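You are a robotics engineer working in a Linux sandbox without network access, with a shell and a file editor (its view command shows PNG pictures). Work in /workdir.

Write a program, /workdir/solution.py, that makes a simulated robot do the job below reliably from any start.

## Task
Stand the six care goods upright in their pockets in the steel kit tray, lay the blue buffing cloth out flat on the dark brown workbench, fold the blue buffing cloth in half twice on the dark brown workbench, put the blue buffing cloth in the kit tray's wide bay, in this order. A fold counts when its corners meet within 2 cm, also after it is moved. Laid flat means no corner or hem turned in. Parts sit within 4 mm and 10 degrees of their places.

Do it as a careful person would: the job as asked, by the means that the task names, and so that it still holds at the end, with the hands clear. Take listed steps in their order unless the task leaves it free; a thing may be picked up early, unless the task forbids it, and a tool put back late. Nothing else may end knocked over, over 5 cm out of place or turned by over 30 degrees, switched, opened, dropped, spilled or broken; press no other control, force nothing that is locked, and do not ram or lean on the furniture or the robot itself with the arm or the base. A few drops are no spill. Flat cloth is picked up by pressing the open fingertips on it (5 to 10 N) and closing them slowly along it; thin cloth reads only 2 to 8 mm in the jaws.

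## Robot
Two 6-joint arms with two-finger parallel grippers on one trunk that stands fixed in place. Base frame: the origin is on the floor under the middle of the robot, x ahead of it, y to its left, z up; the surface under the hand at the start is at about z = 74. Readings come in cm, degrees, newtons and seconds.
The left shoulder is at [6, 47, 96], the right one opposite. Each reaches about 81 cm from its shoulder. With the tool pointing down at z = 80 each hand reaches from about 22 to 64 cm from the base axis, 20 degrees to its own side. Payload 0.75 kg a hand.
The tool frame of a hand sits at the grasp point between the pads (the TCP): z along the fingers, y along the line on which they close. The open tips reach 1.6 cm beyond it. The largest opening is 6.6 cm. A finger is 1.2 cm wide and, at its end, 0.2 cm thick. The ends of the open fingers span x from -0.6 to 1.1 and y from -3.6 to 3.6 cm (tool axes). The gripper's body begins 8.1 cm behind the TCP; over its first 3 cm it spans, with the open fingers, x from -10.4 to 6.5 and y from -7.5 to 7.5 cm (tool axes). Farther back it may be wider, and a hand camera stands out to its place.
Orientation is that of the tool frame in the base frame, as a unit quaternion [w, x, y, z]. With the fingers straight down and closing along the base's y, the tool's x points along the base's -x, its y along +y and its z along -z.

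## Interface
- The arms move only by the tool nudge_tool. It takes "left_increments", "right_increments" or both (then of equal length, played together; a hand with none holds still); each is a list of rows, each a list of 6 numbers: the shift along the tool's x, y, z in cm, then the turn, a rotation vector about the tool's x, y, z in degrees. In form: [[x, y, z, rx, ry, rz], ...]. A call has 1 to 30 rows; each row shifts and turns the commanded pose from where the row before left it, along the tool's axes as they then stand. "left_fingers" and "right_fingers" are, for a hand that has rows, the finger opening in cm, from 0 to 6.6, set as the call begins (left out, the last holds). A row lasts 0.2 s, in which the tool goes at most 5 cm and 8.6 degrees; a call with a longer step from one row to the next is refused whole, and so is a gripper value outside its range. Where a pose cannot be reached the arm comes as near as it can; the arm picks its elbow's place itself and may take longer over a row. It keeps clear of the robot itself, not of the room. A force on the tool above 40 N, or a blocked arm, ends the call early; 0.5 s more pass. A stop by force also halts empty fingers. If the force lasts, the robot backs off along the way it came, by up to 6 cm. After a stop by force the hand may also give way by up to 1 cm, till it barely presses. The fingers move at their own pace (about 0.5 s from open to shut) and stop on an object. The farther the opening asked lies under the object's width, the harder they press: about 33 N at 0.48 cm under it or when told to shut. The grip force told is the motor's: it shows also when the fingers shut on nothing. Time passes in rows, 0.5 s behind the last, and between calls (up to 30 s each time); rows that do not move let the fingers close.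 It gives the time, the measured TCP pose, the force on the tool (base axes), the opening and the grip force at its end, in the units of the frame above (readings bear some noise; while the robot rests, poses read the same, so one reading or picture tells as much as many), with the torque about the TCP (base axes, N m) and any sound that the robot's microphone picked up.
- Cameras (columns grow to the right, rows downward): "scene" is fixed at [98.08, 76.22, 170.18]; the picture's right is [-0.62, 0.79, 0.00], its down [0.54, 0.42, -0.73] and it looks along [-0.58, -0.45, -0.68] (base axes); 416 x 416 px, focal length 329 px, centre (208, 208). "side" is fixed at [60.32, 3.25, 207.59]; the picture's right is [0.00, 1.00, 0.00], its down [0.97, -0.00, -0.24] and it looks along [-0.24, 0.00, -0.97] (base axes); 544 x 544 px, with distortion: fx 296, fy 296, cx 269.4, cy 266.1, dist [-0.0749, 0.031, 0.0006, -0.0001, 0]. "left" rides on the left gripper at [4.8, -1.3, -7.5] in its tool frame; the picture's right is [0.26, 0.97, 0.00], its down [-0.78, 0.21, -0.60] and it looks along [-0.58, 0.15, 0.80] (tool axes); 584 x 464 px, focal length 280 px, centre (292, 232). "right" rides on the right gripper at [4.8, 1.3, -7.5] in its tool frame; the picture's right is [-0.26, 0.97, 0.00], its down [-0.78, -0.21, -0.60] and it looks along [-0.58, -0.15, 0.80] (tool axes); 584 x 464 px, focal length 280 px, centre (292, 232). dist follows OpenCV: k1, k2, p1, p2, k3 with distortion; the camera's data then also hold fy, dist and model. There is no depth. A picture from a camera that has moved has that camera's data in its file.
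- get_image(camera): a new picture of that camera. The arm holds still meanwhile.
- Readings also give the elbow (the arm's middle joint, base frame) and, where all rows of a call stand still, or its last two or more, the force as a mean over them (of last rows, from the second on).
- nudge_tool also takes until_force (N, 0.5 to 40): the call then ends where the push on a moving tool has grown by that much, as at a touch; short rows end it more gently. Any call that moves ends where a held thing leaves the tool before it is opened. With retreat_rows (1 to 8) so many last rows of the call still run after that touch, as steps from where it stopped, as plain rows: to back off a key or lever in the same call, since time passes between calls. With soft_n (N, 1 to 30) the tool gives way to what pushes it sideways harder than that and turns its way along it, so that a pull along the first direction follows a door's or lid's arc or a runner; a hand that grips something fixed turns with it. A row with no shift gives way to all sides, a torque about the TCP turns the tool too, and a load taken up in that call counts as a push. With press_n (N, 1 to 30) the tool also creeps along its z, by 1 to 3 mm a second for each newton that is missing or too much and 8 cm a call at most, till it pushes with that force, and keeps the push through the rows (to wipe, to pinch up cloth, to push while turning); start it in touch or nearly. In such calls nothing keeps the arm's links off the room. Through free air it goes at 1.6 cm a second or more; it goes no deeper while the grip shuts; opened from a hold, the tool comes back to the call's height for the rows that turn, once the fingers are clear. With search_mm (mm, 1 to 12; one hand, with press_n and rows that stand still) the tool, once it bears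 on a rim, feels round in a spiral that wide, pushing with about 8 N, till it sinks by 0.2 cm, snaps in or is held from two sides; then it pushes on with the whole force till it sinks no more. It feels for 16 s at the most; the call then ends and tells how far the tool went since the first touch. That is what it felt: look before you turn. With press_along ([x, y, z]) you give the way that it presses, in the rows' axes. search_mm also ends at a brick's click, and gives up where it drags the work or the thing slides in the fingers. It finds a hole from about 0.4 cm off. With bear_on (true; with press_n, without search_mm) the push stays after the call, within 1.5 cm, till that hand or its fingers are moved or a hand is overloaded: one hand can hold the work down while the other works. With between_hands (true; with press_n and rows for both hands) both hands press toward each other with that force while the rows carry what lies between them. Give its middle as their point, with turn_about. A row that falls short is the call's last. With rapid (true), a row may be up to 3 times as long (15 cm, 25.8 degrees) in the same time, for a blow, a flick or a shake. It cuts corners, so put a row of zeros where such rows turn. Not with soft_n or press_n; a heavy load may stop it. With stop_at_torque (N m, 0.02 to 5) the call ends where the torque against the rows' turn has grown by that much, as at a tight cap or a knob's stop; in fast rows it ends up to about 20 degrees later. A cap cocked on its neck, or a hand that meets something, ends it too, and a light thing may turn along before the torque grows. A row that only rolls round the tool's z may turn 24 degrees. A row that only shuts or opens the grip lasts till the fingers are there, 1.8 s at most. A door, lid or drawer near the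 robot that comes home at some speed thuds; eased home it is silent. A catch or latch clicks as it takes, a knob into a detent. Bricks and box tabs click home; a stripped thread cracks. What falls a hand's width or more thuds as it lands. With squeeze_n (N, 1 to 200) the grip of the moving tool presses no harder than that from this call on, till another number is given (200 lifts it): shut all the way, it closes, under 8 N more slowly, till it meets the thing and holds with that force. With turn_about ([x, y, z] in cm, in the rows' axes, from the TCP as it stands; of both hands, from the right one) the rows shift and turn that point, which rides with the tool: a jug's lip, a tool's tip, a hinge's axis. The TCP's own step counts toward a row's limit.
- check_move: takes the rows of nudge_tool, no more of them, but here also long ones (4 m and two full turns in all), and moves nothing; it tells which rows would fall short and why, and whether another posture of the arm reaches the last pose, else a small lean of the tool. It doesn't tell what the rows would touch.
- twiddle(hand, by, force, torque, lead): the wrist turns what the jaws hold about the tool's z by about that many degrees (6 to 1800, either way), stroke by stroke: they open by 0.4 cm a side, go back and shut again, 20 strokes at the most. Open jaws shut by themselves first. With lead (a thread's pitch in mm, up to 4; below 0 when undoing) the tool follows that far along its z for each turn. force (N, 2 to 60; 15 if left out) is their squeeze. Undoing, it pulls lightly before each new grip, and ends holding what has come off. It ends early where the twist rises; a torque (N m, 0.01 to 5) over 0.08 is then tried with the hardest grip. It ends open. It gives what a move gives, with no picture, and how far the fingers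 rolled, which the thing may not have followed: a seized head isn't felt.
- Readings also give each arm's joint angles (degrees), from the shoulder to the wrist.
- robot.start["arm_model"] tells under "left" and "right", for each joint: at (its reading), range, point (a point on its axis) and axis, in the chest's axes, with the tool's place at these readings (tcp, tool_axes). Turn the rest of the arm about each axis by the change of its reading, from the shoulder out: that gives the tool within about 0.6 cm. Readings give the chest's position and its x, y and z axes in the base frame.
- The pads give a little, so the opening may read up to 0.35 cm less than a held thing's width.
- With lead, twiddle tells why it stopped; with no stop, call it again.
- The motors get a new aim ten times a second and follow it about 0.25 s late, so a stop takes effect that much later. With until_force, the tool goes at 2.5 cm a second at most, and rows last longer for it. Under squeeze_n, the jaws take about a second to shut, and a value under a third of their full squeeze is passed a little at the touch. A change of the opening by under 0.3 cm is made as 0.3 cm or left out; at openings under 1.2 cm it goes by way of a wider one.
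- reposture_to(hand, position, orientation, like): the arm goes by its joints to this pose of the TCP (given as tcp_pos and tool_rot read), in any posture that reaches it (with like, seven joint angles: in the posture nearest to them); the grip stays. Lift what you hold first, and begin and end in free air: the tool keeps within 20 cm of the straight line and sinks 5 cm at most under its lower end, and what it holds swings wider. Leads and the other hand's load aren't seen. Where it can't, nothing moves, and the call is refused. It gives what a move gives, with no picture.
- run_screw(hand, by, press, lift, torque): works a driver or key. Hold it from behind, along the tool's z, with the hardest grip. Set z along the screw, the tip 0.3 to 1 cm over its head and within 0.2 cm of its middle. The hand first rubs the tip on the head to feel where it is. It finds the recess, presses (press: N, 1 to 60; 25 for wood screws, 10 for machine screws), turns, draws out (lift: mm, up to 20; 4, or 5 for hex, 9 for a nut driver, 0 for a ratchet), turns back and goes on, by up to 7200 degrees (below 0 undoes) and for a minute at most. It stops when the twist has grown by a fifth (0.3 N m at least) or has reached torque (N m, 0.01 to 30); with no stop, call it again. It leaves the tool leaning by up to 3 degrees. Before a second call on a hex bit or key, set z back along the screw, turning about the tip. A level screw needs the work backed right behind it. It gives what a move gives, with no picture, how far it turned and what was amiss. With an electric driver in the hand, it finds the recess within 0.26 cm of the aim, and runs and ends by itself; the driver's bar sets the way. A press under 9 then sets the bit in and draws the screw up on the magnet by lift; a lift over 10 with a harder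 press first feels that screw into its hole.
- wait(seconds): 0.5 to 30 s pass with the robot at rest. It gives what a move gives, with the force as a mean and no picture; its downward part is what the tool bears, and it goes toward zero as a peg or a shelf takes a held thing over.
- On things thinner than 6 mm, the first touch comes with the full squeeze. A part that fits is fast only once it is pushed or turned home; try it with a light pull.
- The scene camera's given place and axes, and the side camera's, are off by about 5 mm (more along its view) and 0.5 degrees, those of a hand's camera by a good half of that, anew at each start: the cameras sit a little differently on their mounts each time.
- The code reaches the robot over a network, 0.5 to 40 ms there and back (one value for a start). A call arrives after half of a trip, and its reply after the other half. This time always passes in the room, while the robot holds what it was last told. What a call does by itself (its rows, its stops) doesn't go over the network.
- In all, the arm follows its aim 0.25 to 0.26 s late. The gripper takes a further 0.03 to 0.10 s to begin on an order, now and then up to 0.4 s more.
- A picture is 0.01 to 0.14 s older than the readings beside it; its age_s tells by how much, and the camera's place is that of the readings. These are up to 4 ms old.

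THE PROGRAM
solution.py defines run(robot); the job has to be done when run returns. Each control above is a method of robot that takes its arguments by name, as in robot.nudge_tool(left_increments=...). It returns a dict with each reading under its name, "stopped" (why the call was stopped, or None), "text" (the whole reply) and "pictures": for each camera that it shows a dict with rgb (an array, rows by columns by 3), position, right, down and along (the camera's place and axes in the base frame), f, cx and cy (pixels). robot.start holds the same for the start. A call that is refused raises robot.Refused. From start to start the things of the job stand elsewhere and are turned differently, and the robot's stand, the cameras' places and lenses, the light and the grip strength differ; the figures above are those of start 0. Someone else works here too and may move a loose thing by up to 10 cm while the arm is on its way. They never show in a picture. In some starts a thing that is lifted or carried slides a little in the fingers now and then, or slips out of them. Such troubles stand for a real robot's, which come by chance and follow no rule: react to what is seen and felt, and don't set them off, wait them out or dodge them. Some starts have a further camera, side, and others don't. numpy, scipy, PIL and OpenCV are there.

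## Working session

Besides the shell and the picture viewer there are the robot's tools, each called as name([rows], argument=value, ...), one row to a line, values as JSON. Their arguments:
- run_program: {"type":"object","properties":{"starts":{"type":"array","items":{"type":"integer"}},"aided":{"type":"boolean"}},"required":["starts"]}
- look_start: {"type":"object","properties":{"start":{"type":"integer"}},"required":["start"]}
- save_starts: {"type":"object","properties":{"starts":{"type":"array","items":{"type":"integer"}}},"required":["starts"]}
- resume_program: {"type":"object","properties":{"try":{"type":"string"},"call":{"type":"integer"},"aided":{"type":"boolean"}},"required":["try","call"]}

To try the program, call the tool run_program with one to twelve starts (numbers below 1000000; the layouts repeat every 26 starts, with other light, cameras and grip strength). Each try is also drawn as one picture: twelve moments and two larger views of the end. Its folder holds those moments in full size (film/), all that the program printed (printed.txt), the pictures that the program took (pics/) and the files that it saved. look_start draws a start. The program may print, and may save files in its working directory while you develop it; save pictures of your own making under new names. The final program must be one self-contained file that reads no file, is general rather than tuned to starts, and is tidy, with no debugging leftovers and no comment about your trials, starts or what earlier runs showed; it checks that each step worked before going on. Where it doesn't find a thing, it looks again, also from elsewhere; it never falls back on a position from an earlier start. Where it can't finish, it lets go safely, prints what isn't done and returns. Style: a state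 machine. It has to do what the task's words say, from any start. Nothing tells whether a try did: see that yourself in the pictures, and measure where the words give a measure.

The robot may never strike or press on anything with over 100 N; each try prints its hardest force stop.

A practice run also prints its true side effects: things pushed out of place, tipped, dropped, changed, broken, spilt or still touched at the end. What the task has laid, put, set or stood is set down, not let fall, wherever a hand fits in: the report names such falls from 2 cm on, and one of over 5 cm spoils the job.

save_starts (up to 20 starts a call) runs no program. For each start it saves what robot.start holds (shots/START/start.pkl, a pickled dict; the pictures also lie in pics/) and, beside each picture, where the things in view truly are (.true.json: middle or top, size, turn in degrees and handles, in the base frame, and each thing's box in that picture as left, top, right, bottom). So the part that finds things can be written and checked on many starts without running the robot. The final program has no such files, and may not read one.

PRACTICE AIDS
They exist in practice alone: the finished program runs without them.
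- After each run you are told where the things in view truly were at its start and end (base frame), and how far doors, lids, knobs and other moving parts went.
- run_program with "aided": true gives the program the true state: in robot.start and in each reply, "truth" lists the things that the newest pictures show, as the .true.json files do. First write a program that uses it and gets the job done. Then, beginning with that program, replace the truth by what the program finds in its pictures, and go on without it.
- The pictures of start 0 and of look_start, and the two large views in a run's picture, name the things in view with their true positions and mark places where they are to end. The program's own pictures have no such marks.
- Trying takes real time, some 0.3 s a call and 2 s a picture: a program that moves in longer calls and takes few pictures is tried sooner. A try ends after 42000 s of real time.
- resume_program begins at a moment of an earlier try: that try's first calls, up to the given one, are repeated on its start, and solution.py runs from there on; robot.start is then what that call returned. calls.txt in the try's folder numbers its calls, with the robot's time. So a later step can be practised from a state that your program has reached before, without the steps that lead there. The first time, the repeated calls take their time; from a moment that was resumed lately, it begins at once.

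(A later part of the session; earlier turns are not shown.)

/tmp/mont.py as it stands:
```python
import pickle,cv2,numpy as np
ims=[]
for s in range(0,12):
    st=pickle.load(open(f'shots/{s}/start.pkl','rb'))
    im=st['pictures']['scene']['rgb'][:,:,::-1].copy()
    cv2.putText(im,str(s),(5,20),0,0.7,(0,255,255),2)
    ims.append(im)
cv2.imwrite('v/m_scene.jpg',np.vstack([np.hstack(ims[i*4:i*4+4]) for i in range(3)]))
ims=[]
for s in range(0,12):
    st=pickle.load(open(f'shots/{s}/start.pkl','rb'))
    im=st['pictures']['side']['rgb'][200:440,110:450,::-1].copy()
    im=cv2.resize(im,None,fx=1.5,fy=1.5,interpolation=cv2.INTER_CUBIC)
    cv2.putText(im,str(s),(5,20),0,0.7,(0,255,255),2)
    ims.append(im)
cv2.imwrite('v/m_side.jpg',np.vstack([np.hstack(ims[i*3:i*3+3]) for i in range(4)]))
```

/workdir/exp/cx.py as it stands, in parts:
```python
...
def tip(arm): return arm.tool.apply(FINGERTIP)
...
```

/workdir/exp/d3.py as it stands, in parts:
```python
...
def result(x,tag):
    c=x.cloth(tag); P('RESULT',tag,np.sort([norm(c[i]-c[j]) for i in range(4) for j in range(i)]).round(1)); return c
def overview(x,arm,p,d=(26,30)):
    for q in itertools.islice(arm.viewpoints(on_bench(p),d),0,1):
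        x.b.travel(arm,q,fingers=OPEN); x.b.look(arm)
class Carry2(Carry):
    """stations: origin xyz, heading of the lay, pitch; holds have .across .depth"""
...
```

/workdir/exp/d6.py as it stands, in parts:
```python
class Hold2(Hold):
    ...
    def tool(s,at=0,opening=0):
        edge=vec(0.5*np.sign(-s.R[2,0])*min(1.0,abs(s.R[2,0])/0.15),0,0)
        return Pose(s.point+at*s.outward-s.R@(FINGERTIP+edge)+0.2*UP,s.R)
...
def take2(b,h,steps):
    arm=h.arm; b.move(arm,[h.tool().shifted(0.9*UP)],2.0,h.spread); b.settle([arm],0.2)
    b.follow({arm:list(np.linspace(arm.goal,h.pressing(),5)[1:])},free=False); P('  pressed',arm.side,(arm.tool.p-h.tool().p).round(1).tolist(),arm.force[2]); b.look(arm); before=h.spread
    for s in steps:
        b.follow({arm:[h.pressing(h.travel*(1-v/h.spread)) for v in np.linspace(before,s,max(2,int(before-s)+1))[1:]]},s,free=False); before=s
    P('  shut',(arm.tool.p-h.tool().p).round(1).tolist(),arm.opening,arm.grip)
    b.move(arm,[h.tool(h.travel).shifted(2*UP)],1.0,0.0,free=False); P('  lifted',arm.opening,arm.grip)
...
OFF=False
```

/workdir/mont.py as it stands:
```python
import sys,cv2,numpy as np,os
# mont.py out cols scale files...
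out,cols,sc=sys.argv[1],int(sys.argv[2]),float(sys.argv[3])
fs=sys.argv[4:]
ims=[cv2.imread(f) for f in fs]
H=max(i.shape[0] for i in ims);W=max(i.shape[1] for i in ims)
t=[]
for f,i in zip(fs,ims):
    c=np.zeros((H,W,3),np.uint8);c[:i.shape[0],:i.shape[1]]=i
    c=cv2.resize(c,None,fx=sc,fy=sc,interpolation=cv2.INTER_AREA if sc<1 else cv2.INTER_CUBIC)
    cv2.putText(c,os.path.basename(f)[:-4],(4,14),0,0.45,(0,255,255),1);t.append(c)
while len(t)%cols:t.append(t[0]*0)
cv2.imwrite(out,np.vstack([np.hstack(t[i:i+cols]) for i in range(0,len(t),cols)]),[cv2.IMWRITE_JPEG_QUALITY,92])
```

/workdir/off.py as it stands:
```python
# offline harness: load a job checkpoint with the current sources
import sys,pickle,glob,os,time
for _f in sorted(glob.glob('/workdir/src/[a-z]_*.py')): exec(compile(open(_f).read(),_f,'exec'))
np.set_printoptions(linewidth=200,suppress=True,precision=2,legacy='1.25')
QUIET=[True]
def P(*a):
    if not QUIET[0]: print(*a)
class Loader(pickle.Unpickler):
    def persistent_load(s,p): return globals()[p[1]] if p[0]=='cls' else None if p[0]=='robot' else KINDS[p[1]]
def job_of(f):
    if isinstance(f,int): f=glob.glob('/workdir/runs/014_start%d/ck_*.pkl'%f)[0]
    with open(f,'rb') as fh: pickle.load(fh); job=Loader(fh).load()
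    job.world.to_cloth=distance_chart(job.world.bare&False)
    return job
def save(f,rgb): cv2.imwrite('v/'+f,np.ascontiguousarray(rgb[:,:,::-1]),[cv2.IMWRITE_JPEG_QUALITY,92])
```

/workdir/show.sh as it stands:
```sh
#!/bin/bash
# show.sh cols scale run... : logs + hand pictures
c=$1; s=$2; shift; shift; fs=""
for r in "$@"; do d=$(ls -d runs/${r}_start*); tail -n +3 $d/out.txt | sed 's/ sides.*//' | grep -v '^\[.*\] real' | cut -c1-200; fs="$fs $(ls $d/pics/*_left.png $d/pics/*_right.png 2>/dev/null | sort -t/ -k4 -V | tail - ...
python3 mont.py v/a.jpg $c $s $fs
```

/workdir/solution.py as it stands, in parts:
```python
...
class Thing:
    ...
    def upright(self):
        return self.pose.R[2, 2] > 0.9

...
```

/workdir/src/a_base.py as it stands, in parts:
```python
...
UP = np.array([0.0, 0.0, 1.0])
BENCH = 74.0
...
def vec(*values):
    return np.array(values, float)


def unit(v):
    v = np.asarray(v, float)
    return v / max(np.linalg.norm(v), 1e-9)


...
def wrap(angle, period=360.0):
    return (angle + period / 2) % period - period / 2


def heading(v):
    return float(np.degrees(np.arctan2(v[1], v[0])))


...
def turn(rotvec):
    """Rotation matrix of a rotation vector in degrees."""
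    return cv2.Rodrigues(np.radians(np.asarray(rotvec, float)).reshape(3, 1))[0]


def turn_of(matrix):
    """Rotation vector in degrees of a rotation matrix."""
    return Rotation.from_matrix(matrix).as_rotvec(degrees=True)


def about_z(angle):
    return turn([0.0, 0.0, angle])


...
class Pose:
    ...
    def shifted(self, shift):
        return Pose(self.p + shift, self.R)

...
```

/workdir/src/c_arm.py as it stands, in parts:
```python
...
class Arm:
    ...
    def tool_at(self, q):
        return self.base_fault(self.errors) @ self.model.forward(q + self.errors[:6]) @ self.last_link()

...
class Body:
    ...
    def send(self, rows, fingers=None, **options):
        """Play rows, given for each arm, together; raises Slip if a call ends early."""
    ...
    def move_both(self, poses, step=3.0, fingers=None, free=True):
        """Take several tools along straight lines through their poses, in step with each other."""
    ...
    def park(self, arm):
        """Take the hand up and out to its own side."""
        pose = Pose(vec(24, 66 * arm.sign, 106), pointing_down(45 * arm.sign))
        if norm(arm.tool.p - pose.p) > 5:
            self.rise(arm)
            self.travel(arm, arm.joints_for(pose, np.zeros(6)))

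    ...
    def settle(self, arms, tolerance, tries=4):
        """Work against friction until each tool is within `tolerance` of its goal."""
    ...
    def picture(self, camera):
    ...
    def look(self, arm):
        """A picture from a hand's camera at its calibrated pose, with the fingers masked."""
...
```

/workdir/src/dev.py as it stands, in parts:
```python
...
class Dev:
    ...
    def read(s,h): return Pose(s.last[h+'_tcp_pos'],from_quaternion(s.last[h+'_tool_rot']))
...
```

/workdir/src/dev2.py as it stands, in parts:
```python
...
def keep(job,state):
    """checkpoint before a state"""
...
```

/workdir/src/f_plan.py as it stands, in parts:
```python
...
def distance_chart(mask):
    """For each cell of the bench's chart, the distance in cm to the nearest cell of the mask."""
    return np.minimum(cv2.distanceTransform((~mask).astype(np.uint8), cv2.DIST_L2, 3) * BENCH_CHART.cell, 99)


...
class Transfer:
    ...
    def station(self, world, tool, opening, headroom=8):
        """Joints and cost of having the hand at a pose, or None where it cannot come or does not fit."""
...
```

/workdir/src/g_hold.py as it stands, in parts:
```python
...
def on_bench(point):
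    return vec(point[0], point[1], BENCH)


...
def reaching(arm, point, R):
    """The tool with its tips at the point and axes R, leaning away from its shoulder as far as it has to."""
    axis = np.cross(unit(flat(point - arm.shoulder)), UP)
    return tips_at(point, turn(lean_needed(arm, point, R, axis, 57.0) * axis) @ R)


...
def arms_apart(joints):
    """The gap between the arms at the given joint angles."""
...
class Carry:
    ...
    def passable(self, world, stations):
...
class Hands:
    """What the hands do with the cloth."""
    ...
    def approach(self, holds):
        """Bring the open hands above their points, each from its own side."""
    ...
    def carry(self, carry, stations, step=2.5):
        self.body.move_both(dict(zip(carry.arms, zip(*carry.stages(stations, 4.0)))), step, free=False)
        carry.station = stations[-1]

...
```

```bash
cd /workdir && N=9 ./show.sh 3 0.8 064 | grep -v -E 'not apart|no joints|no room'
```

```text
[348 449s] VARIANT tilt=30,flip=20,jflip=-35
[349 449s] strip open 0.51 top 75.6 [[46.6, -23.5, 74.1], [46.0, -23.6, 74.1], [43.5, 15.9, 74.6], [44.1, 15.7, 74.5]]
[349 449s] plan 0 41.0 [29. 49. 80. 32. 62. 58.] [ 58.  67.  47.  40.  52. 101.]
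[358 467s]   pressed left [0.2, -0.3, 1.6] 24.4
[360 469s]   shut [-0.3, -0.3, 0.3] 0.0 23.3
[361 470s]   lifted 0.0 23.3
[365 473s]   pressed right [0.2, 0.2, 0.0] 4.3
[367 475s]   shut [0.2, 0.2, 0.1] 0.27 33.0
[368 476s]   lifted 0.27 32.7
[371 478s] up open 0.35 top 92.0 [[46.7, -18.6, 74.1], [46.2, -18.9, 74.1], [27.9, 11.7, 77.8], [35.5, 13.3, 82.0]]
[373 478s] Traceback (most recent call last):
  File "solution.py", line 2251, in run
    try: main(robot)
         ~~~~^^^^^^^
  File "solution.py", line 2361, in main
    job,state=revive(); experiment(job)
                        ~~~~~~~~~~^^^^^
  File "solution.py", line 2562, in experiment
    H.carry(C,way,1.8); b.settle(C.arms,0.3,2); P('  tips',tip(L).round(1),'goal',goal.round(1)); result(x,'down'); b.picture('scene'); b.look(L)
    ~~~~~~~^^^^^^^^^^^
  File "solution.py", line 1776, in carry
    self.body.move_both(dict(zip(carry.arms, zip(*carry.stages(stations, 4.0)))), step, free=False)
    ~~~~~~~~~~~~~~~~~~~^^^^^^^^^^^^^^^^^^^^^^^^^^^^^^^^^^^^^^^^^^^^^^^^^^^^^^^^^^^^^^^^^^^^^^^^^^^^
  File "solution.py", line 646, in move_both
    raise Trouble("the %s hand cannot go there" % arm.side)
<run_path>.Trouble: the left hand cannot go there
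```

View /workdir/v/a.jpg

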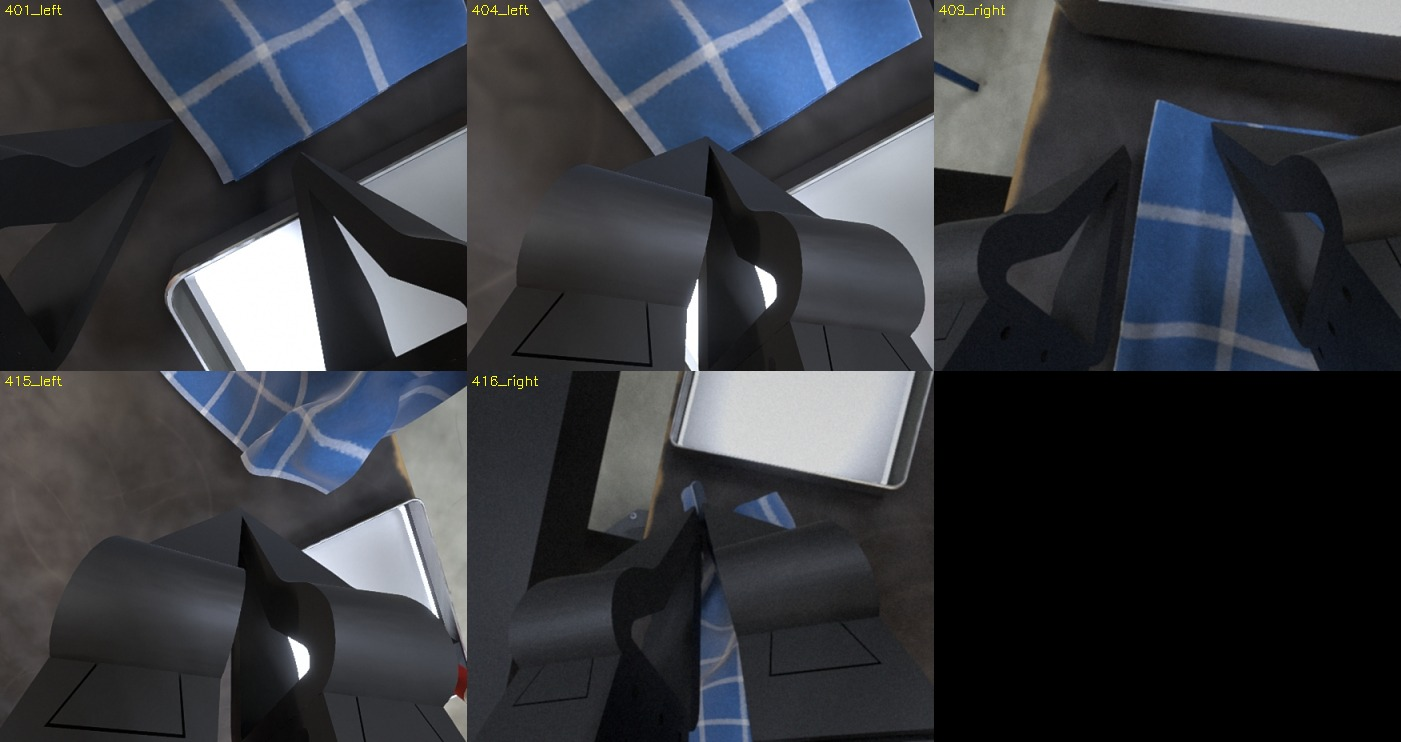

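```bash
cd /workdir
grep -h -E 'flat|start' runs/026_start1/out.txt | head -2 | cut -c1-200; cat exp/c4.py | head -32; sed -n 1,150p src/c_arm.py
```

```text
[277 417s] REVIVED /workdir/runs/014_start1/ck_277.pkl 31.48 finish
[321 419s] flat open 0.98 top 75.0 [[57.0, -22.6, 74.1], [27.8, -24.5, 74.1], [25.7, 14.2, 74.1], [54.3, 16.5, 74.1]] sides [29.3, 38.8, 28.7, 39.2] diag 48.3 48.8
BASE='/workdir/runs/014_start1/ck_277.pkl'; CALL=317
def lay(x,poses,start,run,h0,end=1.0,step=2.0,n=6):
    """poses: {arm:R}; start {arm:xy}; run: vector"""
    b=x.b
    b.move_both({a:[tip_pose(vec(*start[a][:2],BENCH+h0),R)] for a,R in poses.items()},3.0,free=False); b.wait(1.0)
    x.cloth('hang')
    b.move_both({a:[tip_pose(vec(*start[a][:2],BENCH+h0+(end-h0)*t)+run*t,R) for t in np.linspace(0,1,n+1)[1:]] for a,R in poses.items()},step,free=False)
def mid1(x,e=2.0,o=4.0,h=17.0,run=-22,x0=54,pull=0.3,look=True):
    L,R=x.L,x.R; b=x.b
    c=x.cloth('flat'); far,near,u,v=sides(c); flat=lambda p:vec(*p[:2],BENCH)
    b.send({a:[[0.0]*6] for a in (L,R)},o,squeeze_n=200)
    sg={L:-1,R:1}; M={L:flat(far[0]+near[0])/vec(2,2,1)+sg[L]*e*v,R:flat(far[1]+near[1])/vec(2,2,1)+sg[R]*e*v+vec(0,0.6,0)}
    poses={a:x.pinch_pose(a,M[a],heading(u),0)[0] for a in sg}
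    press(x,poses,o)
    gather(x,{a:0*v for a in sg},o)
    b.move_both({a:[poses[a].shifted(3*UP)] for a in sg},1.0,free=False); state_of(x,sg,'lifted')
    if look: b.look(L); b.look(R)
    b.move_both({a:[poses[a].shifted(h*UP-sg[a]*pull*v)] for a in sg},2.0,free=False); state_of(x,sg,'up')
    mid=(M[L]+M[R])/2; st={a:M[a]-sg[a]*pull*v+(x0-mid[0])*u for a in sg}
    x.go({a:[vec(*st[a][:2],BENCH+h)] for a in sg}); b.wait(1.0); x.cloth('hang',('side','scene'))
    x.go({a:[vec(*st[a][:2],BENCH+h+(1.2-h)*t)+run*u*t+(t==1)*sg[a]*pull*v for t in np.linspace(0,1,7)[1:]] for a in sg},2.0); x.cloth('down')
    if look: b.look(L); b.look(R)
    b.send({a:[[0.0]*6] for a in sg},o); x.cloth('open')
    b.move_both({a:[a.tool_at(a.goal).shifted(12*UP)] for a in sg},1.5,free=False)
    c1=x.cloth('folded'); P('RESULT',[((c1[i]-c1[j])).round(1).tolist() for i,j in ((0,1),(3,2))])
    if look: b.look(L); b.look(R)
    return c1
def mid2(x,arm,o=4.0,h=22.0,run=27,y0=-20,off=0.0,look=True):
    b=x.b; b.park(b.other(arm))
    c=x.cloth('strip'); A,B=(c[0]+c[1])/2,(c[2]+c[3])/2; v=unit((B-A)*vec(1,1,0)); u=np.cross(v,UP); m=x.T.apply(x.t['centre'])
    u*=np.sign((m-A)@u); M=vec(*((A+B)/2+(7.0+off)*u)[:2],BENCH)
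    pose=x.pinch_pose(arm,M,heading(v),0)[0]


# ---------------------------------------------------------------- arms

class Trouble(Exception):
    """A step did not go as planned; the job looks again and decides anew."""


class Slip(Trouble):
    """A call ended early: what was held left the hand, or the hand met something."""


def box_points(xs, ys, zs):
    return np.array([(x, y, z) for x in xs for y in ys for z in zs], float)


def finger_points(side, opening):
    """Corners of one finger in the tool frame."""
    sections = ((TIP, -0.25, 0.95, 0.0, 0.2), (-3.1, -1.85, 1.9, 0.3, 2.2), (-5.9, -2.8, 2.7, 0.3, 2.4))
    return np.vstack([box_points((x0, x1), (side * (opening / 2 + y0), side * (opening / 2 + y1)), (z,))
                      for z, x0, x1, y0, y1 in sections])


GRIPPER = np.vstack([finger_points(-1, OPEN), finger_points(1, OPEN),
                     box_points((-10.4, 6.5), (-7.5, 7.5), (-8.1, -11.1))])


def finger_edges(opening):
    """Points on the fingertips' outline as the hand's camera sees it: points, tangents, outward directions."""
    rows = []
    for side in (-1, 1):
        y = opening / 2 + 0.013
        for start, along, length, outward in (
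                (vec(0.855, side * y, TIP), vec(-1, 0, 0), 1.015, vec(0, -side, 0)),
                (vec(-0.16, side * y, TIP), vec(-0.341, side * 0.089, -1), 4.5, vec(0, -side, 0)),
                (vec(0.855, side * (y + 0.153), TIP), vec(0.202, side * 0.427, -1), 3.5, vec(1, 0, 0))):
            rows += [(start + along * length * share, unit(along), outward) for share in np.linspace(0.15, 0.85, 14)]
    return [np.array(column) for column in zip(*rows)]


class Arm:
    """One arm: where it is read, where it truly is, and what to command to bring it somewhere.

    `errors` are the calibrated faults of the chain from the base to the camera: six joint offsets,
    the last link's shift and turn, and the base's shift and tilt."""

    ERROR_SPREAD = vec(1.2, 0.8, 0.5, 3, 3, 3, 0.3, 0.3, 0.4, 0.35, 0.35, 0.35, 0.9, 0.9, 0.4, 0.7, 0.7)
    JOINT_MARGIN = vec(5, 0.7, 5, 5, 5, 5)
    JOINT_PLAY = vec(0.08, 0.08, 0.08, 0.2, 0.25, 0.3)

    def __init__(self, side, start):
        self.side = side
        self.sign = 1 if side == "left" else -1
        chest = Pose(start["chest position"], Rotation.from_matrix(np.array(start["chest axes"]).T).as_matrix())
        self.model = Kinematics(start["arm_model"][side], chest)
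        self.shoulder = self.model.shoulder
        self.note(start)
        self.given_mount = self.read.inverse() @ View(start["pictures"][side]).pose
        self.mount = self.given_mount
        self.errors = np.zeros(len(self.ERROR_SPREAD))
        self.command, self.aim, self.goal = self.read, self.q.copy(), self.q.copy()
        self.drift = np.zeros(6)
        self.give = np.column_stack([(0, 0.16, 0.19, 0.5, 0.5, 0), (0.24, 0.55, 0.45, 0.17, 0.15, 0.23)])
        self.give_doubt = [np.diag(vec(sag, 0.15) ** 2) for sag in (0.01, 0.04, 0.04, 0.3, 0.3, 0.01)]

    def note(self, reply):
        self.read = Pose(reply[self.side + "_tcp_pos"], from_quaternion(reply[self.side + "_tool_rot"]))
        joints = np.array(reply[self.side + "_joint angles"])[self.model.used]
        finer = self.model.inverse(self.read, joints)
        self.q = finer if finer is not None and np.abs(finer - joints).max() < 0.5 else joints
        self.force = np.array(reply[self.side + "_wrist_force"], float)
        self.opening = reply[self.side + "_opening"]
        self.grip = reply[self.side + "_gripper_force"]

    # true poses

    def base_fault(self, errors):
        tilt = turn([errors[15], errors[16], 0.0])
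        return Pose(errors[12:15] + self.shoulder - tilt @ self.shoulder, tilt)

    def camera_at(self, q, errors=None):
        """The camera's true pose at joint readings q, and its twist for a unit of each error."""
        errors = self.errors if errors is None else errors
        tool, points, axes = self.model.chain(q + errors[:6])
        camera = tool @ self.given_mount.moved(errors[6:12])
        spin = lambda axes, about: np.vstack([np.radians(np.cross(axes, camera.p - about)).T, axes.T])
        slide = lambda axes: np.vstack([axes.T, np.zeros((3, 3))])
        slope = np.hstack([spin(axes, points), slide(tool.R.T), spin(tool.R.T, camera.p),
                           slide(np.eye(3)), spin(np.eye(3)[:2], self.shoulder)])
        return self.base_fault(errors) @ camera, slope

    def last_link(self):
        return self.given_mount.moved(self.errors[6:12]) @ self.mount.inverse()

    def tool_at(self, q):
        return self.base_fault(self.errors) @ self.model.forward(q + self.errors[:6]) @ self.last_link()

    @property
    def tool(self):
        return self.tool_at(self.q)

    def joints_for(self, pose, seed=None):
        """Joint readings at which the tool truly stands at `pose`, or None if that is out of easy reach."""
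        plain = self.base_fault(self.errors).inverse() @ pose @ self.last_link().inverse()
        q = self.model.solve(plain, (self.goal if seed is None else seed) + self.errors[:6])
        if q is None:
            return None
        q = q - self.errors[:6]
        low, high = self.model.limits.T + np.outer((1, -1), self.JOINT_MARGIN)
        easy = (q > low).all() and (q < high).all() and q[2] > 18 and q[4] > 8 and abs(q[3]) < 110
        return q if easy else None

    def viewpoints(self, point, distances, clear=85.0):
        """Joints at which the camera looks at a point from behind the fingers, the nearest and steepest first."""
        outward = heading(point - self.shoulder)
        for distance, yaw, lean in itertools.product(distances, (0, -50, 50, -100, 100), (0, 12, 24, -15)):
            R = pointing_down(outward + yaw, lean)
            tool = Pose(point - R @ self.mount.apply(distance * unit((0, -0.28, 1))), R)
            q = self.joints_for(tool, np.zeros(6))
            if q is not None and tool.apply(GRIPPER)[:, 2].min() > clear and tool.p[0] > 22:
                yield q

    # sag and friction

    def loads(self, q):
        """Rough gravity torque on each joint."""
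        tool, points, axes = self.model.chain(q)
        masses = ((0.8, (points[1] + points[2]) / 2, 1), (0.6, (points[2] + points[4]) / 2, 2),
                  (0.9, points[4] + (tool.p - points[4]) * 0.42 - tool.R[:, 0], 5))
        torque = np.zeros(6)
        for mass, centre, last in masses:
            lever = np.cross(centre - points[:last + 1], UP)
            torque[:last + 1] -= 0.0981 * mass * (lever * axes[:last + 1]).sum(1)
        return torque

    def aim_for(self, q, drift):
        """Joint command that brings the joints to q, when they last moved the way of `drift` (-1 to 1)."""
        return q - self.give[:, 0] * self.loads(q) + self.give[:, 1] * drift

    def learn_give(self, moved):
        """Refine sag and friction from where the joints came to rest in free air."""
        loads = self.loads(self.q)
        for i in np.flatnonzero(moved & (np.abs(self.drift) > 0.95)):
            feature = vec(loads[i], -self.drift[i])
            doubt = self.give_doubt[i]
            gain = doubt @ feature / (feature @ doubt @ feature + 0.25 ** 2)
            self.give[i] += gain * np.clip(self.q[i] - self.aim[i] - self.give[i] @ feature, -0.8, 0.8)
            self.give_doubt[i] = doubt - np.outer(gain, feature @ doubt)

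    def row_to(self, aim):
```

```bash
cd /workdir && sed -n 1,140p src/f_plan.py
```

```text
# ---------------------------------------------------------------- what stands where, and how to move it

BIN_TOP, HEAP_TOP = 86.0, 80.0
PLATE_FRONT, PLATE_TOP = 18.3, 84.0


@functools.lru_cache(maxsize=None)
def gripper_cloud(opening):
    """Points all over the gripper and the wrist, in the tool frame."""
    parts = [box_points(np.linspace(-10.4, 6.5, 12), np.linspace(-7.5, 7.5, 11), (-8.1,)),
             box_points((-10.4, 6.5), np.linspace(-7.5, 7.5, 11), (-9.6, -11.1)),
             round_points(*[(4.5, z) for z in (-14, -17, -20, -23)])[::3]]
    for side in (-1, 1):
        sections = finger_points(side, opening).reshape(3, 4, 3)
        for a, b in zip(sections, sections[1:]):
            corners = np.linspace(a, b, 8)
            parts += [corners.reshape(-1, 3), ((corners[:, :2] + corners[:, 2:]) / 2).reshape(-1, 3)]
    return np.vstack(parts)


def distance_chart(mask):
    """For each cell of the bench's chart, the distance in cm to the nearest cell of the mask."""
    return np.minimum(cv2.distanceTransform((~mask).astype(np.uint8), cv2.DIST_L2, 3) * BENCH_CHART.cell, 99)


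def on_chart(chart, points):
    """Values of a chart of the bench under the points."""
    index = np.clip(np.round(BENCH_CHART.cells(points)), 0, np.array(BENCH_CHART.shape[::-1]) - 1).astype(int)
    return chart[index[..., 1], index[..., 0]]


class World:
    """What is known to stand on the bench."""

    def __init__(self, tray):
        self.tray, self.tray_doubt = tray, np.zeros((3, 3))
        self.things = []
        self.bare = np.zeros(BENCH_CHART.shape, bool)
        self.to_bin = self.to_cloth = distance_chart(self.bare)

    def chart(self, views):
        """Note where the bench is bare, and where the bin and the cloth are."""
        self.bare = np.any([bench_grain(view)[1] > 0 for view in views], axis=0)
        points = BENCH_CHART.points(BENCH)

        def covered_by(colour):
            seen = np.any([(sample(view.likeness(colour), view.project(points)) > 0.5) & view.shows(view.project(points))
                           for view in views], axis=0)
            return cv2.morphologyEx((seen & ~self.bare).astype(np.uint8), cv2.MORPH_OPEN, np.ones((7, 7), np.uint8)) > 0

        self.to_bin = distance_chart(covered_by("orange")) - 2.5
        self.to_cloth = distance_chart(covered_by("blue") & (ndimage.binary_fill_holes(
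            cv2.morphologyEx(self.bare.astype(np.uint8), cv2.MORPH_CLOSE, np.ones((25, 25), np.uint8)))))

    def tray_touched(self, by=1.0):
        self.tray_doubt = self.tray_doubt + np.diag((by * vec(0.3, 0.3, 1.0)) ** 2)

    def move_tray(self, tray):
        for thing in self.things:
            if thing.pocket is not None:
                thing.pose = tray @ self.tray.inverse() @ thing.pose
        self.tray = tray

    def track_tray(self, view):
        """Fit a hand's view to the tray, and move the tray by its likely share of the misfit.

        Returns the tray as it stands relative to that camera and how unsure its pockets' place is, or None."""
        view, read = copy.copy(view), view.pose
        for thing in self.things:
            if thing.pocket is not None:
                view.hide(thing.points, 4)
        goods = np.max([view.likeness(colour) for colour in ("red", "yellow", "green", "pink", "blue")], axis=0) > 0.7
        view.hidden = view.hidden | cv2.dilate(cv2.erode(goods.astype(np.uint8), np.ones((5, 5))), np.ones((15, 15)))
        lever = -np.column_stack([np.eye(6)[:, :2], np.append(np.radians(np.cross(UP, read.p - self.tray.p)), UP)])
        scatter = np.linalg.inv(spread(0.2, 0.2, 0.15, 0.4, 0.4, 0.4)) + lever @ self.tray_doubt @ lever.T
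        fits = []
        for shift in [np.zeros(3)] + [0.6 * direction(angle) for angle in range(0, 360, 60)]:
            view.pose = read
            share, information = fit_view(view, self.tray.shifted(shift), np.linalg.inv(scatter), (12, 8, 5, 3, 3))
            fits.append((share - 0.05 * norm(shift), shift, view.pose, information))
            if share > 0.85:
                break
        share, shift, pose, information = max(fits, key=lambda fit: fit[0])
        P('  tray share %.2f' % share, len(fits), len(visible_edges(view, self.tray)[0]), shift, read.twist_to(pose))
        if share < 0.68:
            return None
        seen = read @ pose.inverse() @ self.tray.shifted(shift)
        x, y, yaw = self.tray_doubt @ lever.T @ np.linalg.solve(scatter, read.twist_to(pose))
        noise = np.linalg.inv(information + 1e-3 * np.eye(6))
        self.tray_doubt = self.tray_doubt - self.tray_doubt @ lever.T @ np.linalg.solve(scatter + noise, lever @ self.tray_doubt)
        self.move_tray(self.tray.moved(vec(x + shift[0], y + shift[1], 0, 0, 0, yaw)))
        swing = np.hstack([np.eye(3), np.radians(np.cross(np.eye(3), seen.apply((STRIP, 0, FOAM)) - read.p)).T])[:2]
        return seen, np.sqrt(np.trace(swing @ np.linalg.inv(np.linalg.inv(scatter) + information) @ swing.T))

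    @staticmethod
    def on_bench(point):
        return 14 < point[0] < 88 and -60 < point[1] < 84

    def level_at(self, point):
        """The height of the surface under a point."""
        x, y, _ = self.tray.local(point)
        return BENCH if abs(x) > TRAY_HALF[0] or abs(y) > TRAY_HALF[1] else FOAM if x < STRIP_EDGE else FLOOR

    def pocket_pose(self, number, yaw=0.0):
        return Pose(np.append(POCKETS[number][1], FLOOR), about_z(yaw))

    def in_pocket(self, number, checked=False):
        return Thing(KINDS[POCKETS[number][0]], self.tray @ self.pocket_pose(number), number, checked)

    def gaps(self, points, without=None):
        """The least distance of the points from each thing that is in the way."""
        local = self.tray.local(points)
        walls = np.maximum(np.abs((np.abs(local[:, :2]) - TRAY_HALF + 0.2).max(1)) - 0.2, local[:, 2] - RIM)
        foam = solid_distances(local - vec(STRIP, 0, BENCH), vec(3.55, 12, FOAM - BENCH))
        gaps = [points[:, 2] - BENCH, walls, foam, np.maximum(points[:, 0] - PLATE_FRONT, points[:, 2] - PLATE_TOP),
                np.maximum(on_chart(self.to_bin, points), points[:, 2] - BIN_TOP),
                np.maximum(on_chart(self.to_cloth, points), points[:, 2] - HEAP_TOP) + 0.3]
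        return np.array([gap.min() for gap in gaps + [t.distances(points) for t in self.things if t is not without]])

    def carrying_path(self, start, end, cloud, without):
        """Poses from start to end, each as low as lets the cloud pass over everything."""
        twist = start.twist_to(end)
        shares = np.linspace(0, 1, int(max(norm(twist[:3]) / 1.5, norm(twist[3:]) / 8)) + 3)
        poses, rises = [start.toward(end, share) for share in shares], []
        for pose in poses:
            points = pose.apply(cloud)
            rises.append(next((rise for rise in range(14) if self.gaps(points + rise * UP, without).min() > 1.0), 14))
        rises = ndimage.maximum_filter1d(rises, 3)
        steps = np.abs(np.subtract.outer(range(len(poses)), range(len(poses))))
        return [pose.shifted(rise * UP) for pose, rise in zip(poses, (rises - 1.2 * steps).max(1))]


def entry_poses(kind, way, steepness):
    """Poses that take a thing into its pocket, relative to its seat: tilted, it dips the corner that lies
    toward heading `way` in, leans it against the walls there, and rights itself along them."""
    toward = np.sign(direction(way).round(3)) if kind.symmetry else direction(way)
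    corner = toward * kind.size / 2
    slope = steepness * toward * np.minimum((0.6 if kind.symmetry else 0.8) / kind.size, 0.27)
```

```bash
cd /workdir && cat > exp/e8.py <<'E'
np.set_printoptions(legacy='1.25')
BASE='/workdir/runs/035_start1/ck_349.pkl'; CALL=349
class Carry3(Carry):
    """stations: first tip xyz, share of the final turn"""
    def poses(s,st):
        f=st[3]/100
        return [reaching(h.arm,st[:3]+h.offset,turn(f*h.flip)@turn(min(1,3*f)*h.side)@about_z(f*h.yaw)@turn(min(1,3*f)*turn_of(h.upright@h.R.T))@h.R) for h in s.holds]
    stages=Carry2.stages
def experiment(job):
    x=X(job); L,R=x.L,x.R; b=x.b; w=job.world; w.to_cloth=distance_chart(w.bare&False); H=Hands(b); k=variant()
    c=x.cloth('half')+vec(0,0.3,0); B,A=on_bench((c[0]+c[3])/2),on_bench((c[1]+c[2])/2); t=unit(B-A); n=np.cross(t,UP); S=A+19*n; d=unit(-t-n); D=k.get('D',1.6); A=A+vec(0,0.2,0)
    hs=[(c+(f!=k.get('f',f))*99,h) for f in (0,180) for ti in (0,15,25) for h in [Hold2(L,A-D*d,heading(d)+f,None,ti,6.6,5)] for c in [h.cost(w)] if c<1e9]
    js=[(c+abs(wrap(2*y))/40,h) for y in range(0,360,15) for ti in (0,15,25) for h in [Hold2(R,S-1.5*n+2.5*t,heading(t)+y,None,ti,4.0,6)] for c in [h.cost(w)] if c<1e9]
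    pairs=sorted([(a+g+max(4-ap,0),i,m,h,j) for i,(a,h) in enumerate(hs) for m,(g,j) in enumerate(js) for ap in [arms_apart({L:h.joints,R:j.joints})] if ap>2])
    half=14.6; G=A-D*d; back=k.get('back',3.0)
    for cost,_,_,h,j in pairs:
        h.offset=vec(0,0,0); j.offset=j.point-h.point-k.get('slack',0.3)*n
        h.yaw,j.yaw=k.get('yaw',0),0; h.flip=j.flip=-k.get('flip',0)*np.cross(t,UP); h.side=k.get('side',20)*np.cross(n,UP); j.side=-k.get('side',20)*np.cross(n,UP)
        C=Carry3([h,j]); st=[vec(*(G+5*UP+t),15),vec(*(G+back*t+half*UP),40)]
        end=[vec(*(G+(back+8)*t+11*UP),70),vec(*(G+(back+16)*t+1.5*UP),100)]
        if C.passable(w,st+end): break
    else:
        P('none passable',len(pairs)); return
    P('plan',round(cost,1),h.lean,j.lean,round(wrap(heading(-j.upright[:,0])-heading(t))),h.joints.round(),j.joints.round())
    if OFF: return
    H.approach(C.holds); take2(b,h,(0.0,)); b.look(L); take2(b,j,(0,))
    H.carry(C,st); c=x.cloth('up',('side','scene'))+vec(0,0.3,0); b.look(L); b.look(R)
    B=on_bench((c[0]+c[3])/2); goal=B-k.get('short',0.5)*t+k.get('inw',1.0)*n; start=C.station[:3]; low=k.get('low',1.5); bulge=k.get('bulge',0.7); way=[]
    for f in np.linspace(0,1,7)[1:]:
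        a=f*(1-bulge)+bulge*np.sin(f*np.pi/2); z=(1-f)*(1-bulge)+bulge*np.cos(f*np.pi/2)
        way.append(vec(*(start+a*(goal-start))[:2],BENCH+low+z*(start[2]-BENCH-low),40+60*f))
    H.carry(C,way,1.8); b.settle(C.arms,0.3,2); P('  tips',tip(L).round(1),'goal',goal.round(1)); result(x,'down'); b.picture('scene'); b.look(L)
    b.send({a:[[0.0]*6] for a in C.arms},3.5); result(x,'open'); b.look(L)
    b.move_both({a:[a.tool_at(a.goal).shifted(-3*a.tool.R[:,2]),a.tool_at(a.goal).shifted(-6*a.tool.R[:,2]+5*UP)] for a in C.arms},1.5,free=False)
    c=result(x,'two'); P('ALONG',((c-goal)@t).round(1),'ACROSS',((c-goal)@n).round(1)); b.park(L); overview(x,R,goal-7*t+9*n,(26,30,34)); keep(job,'quarter')
E
cat > t.py <<'E'
exec(open('off.py').read()); QUIET[0]=False
job=job_of('runs/035_start1/ck_349.pkl'); w=job.world; L,R=job.left,job.right
class X:
    def __init__(s,job): s.L,s.R,s.b=job.left,job.right,s
    def cloth(s,*a): return np.array([[59.6, -9.8, 74.3], [34.1, 5.3, 74.8], [32.9, 4.0, 74.6], [58.8, -9.1, 74.3]])
variant=lambda:eval('dict(%s)'%sys.argv[1])
exec(open('exp/d3.py').read()); exec(open('exp/d6.py').read()); exec(open('exp/e8.py').read()); OFF=True
experiment(job)
E
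for v in "" "yaw=-90" "yaw=90" "yaw=-45" "flip=25" ; do python3 t.py "$v" | cut -c1-150 | tail -1; done
```

```text
plan 4.7 25 0 15 [ 54.  38.  99.  21.  20. -40.] [ 59.  35. 102.  -5.  45.  74.]
plan 4.7 25 0 15 [ 54.  38.  99.  21.  20. -40.] [ 59.  35. 102.  -5.  45.  74.]
plan 4.7 25 0 15 [ 54.  38.  99.  21.  20. -40.] [ 59.  35. 102.  -5.  45.  74.]
plan 4.7 25 0 15 [ 54.  38.  99.  21.  20. -40.] [ 59.  35. 102.  -5.  45.  74.]
plan 4.7 25 0 15 [ 54.  38.  99.  21.  20. -40.] [ 59.  35. 102.  -5.  45.  74.]
```

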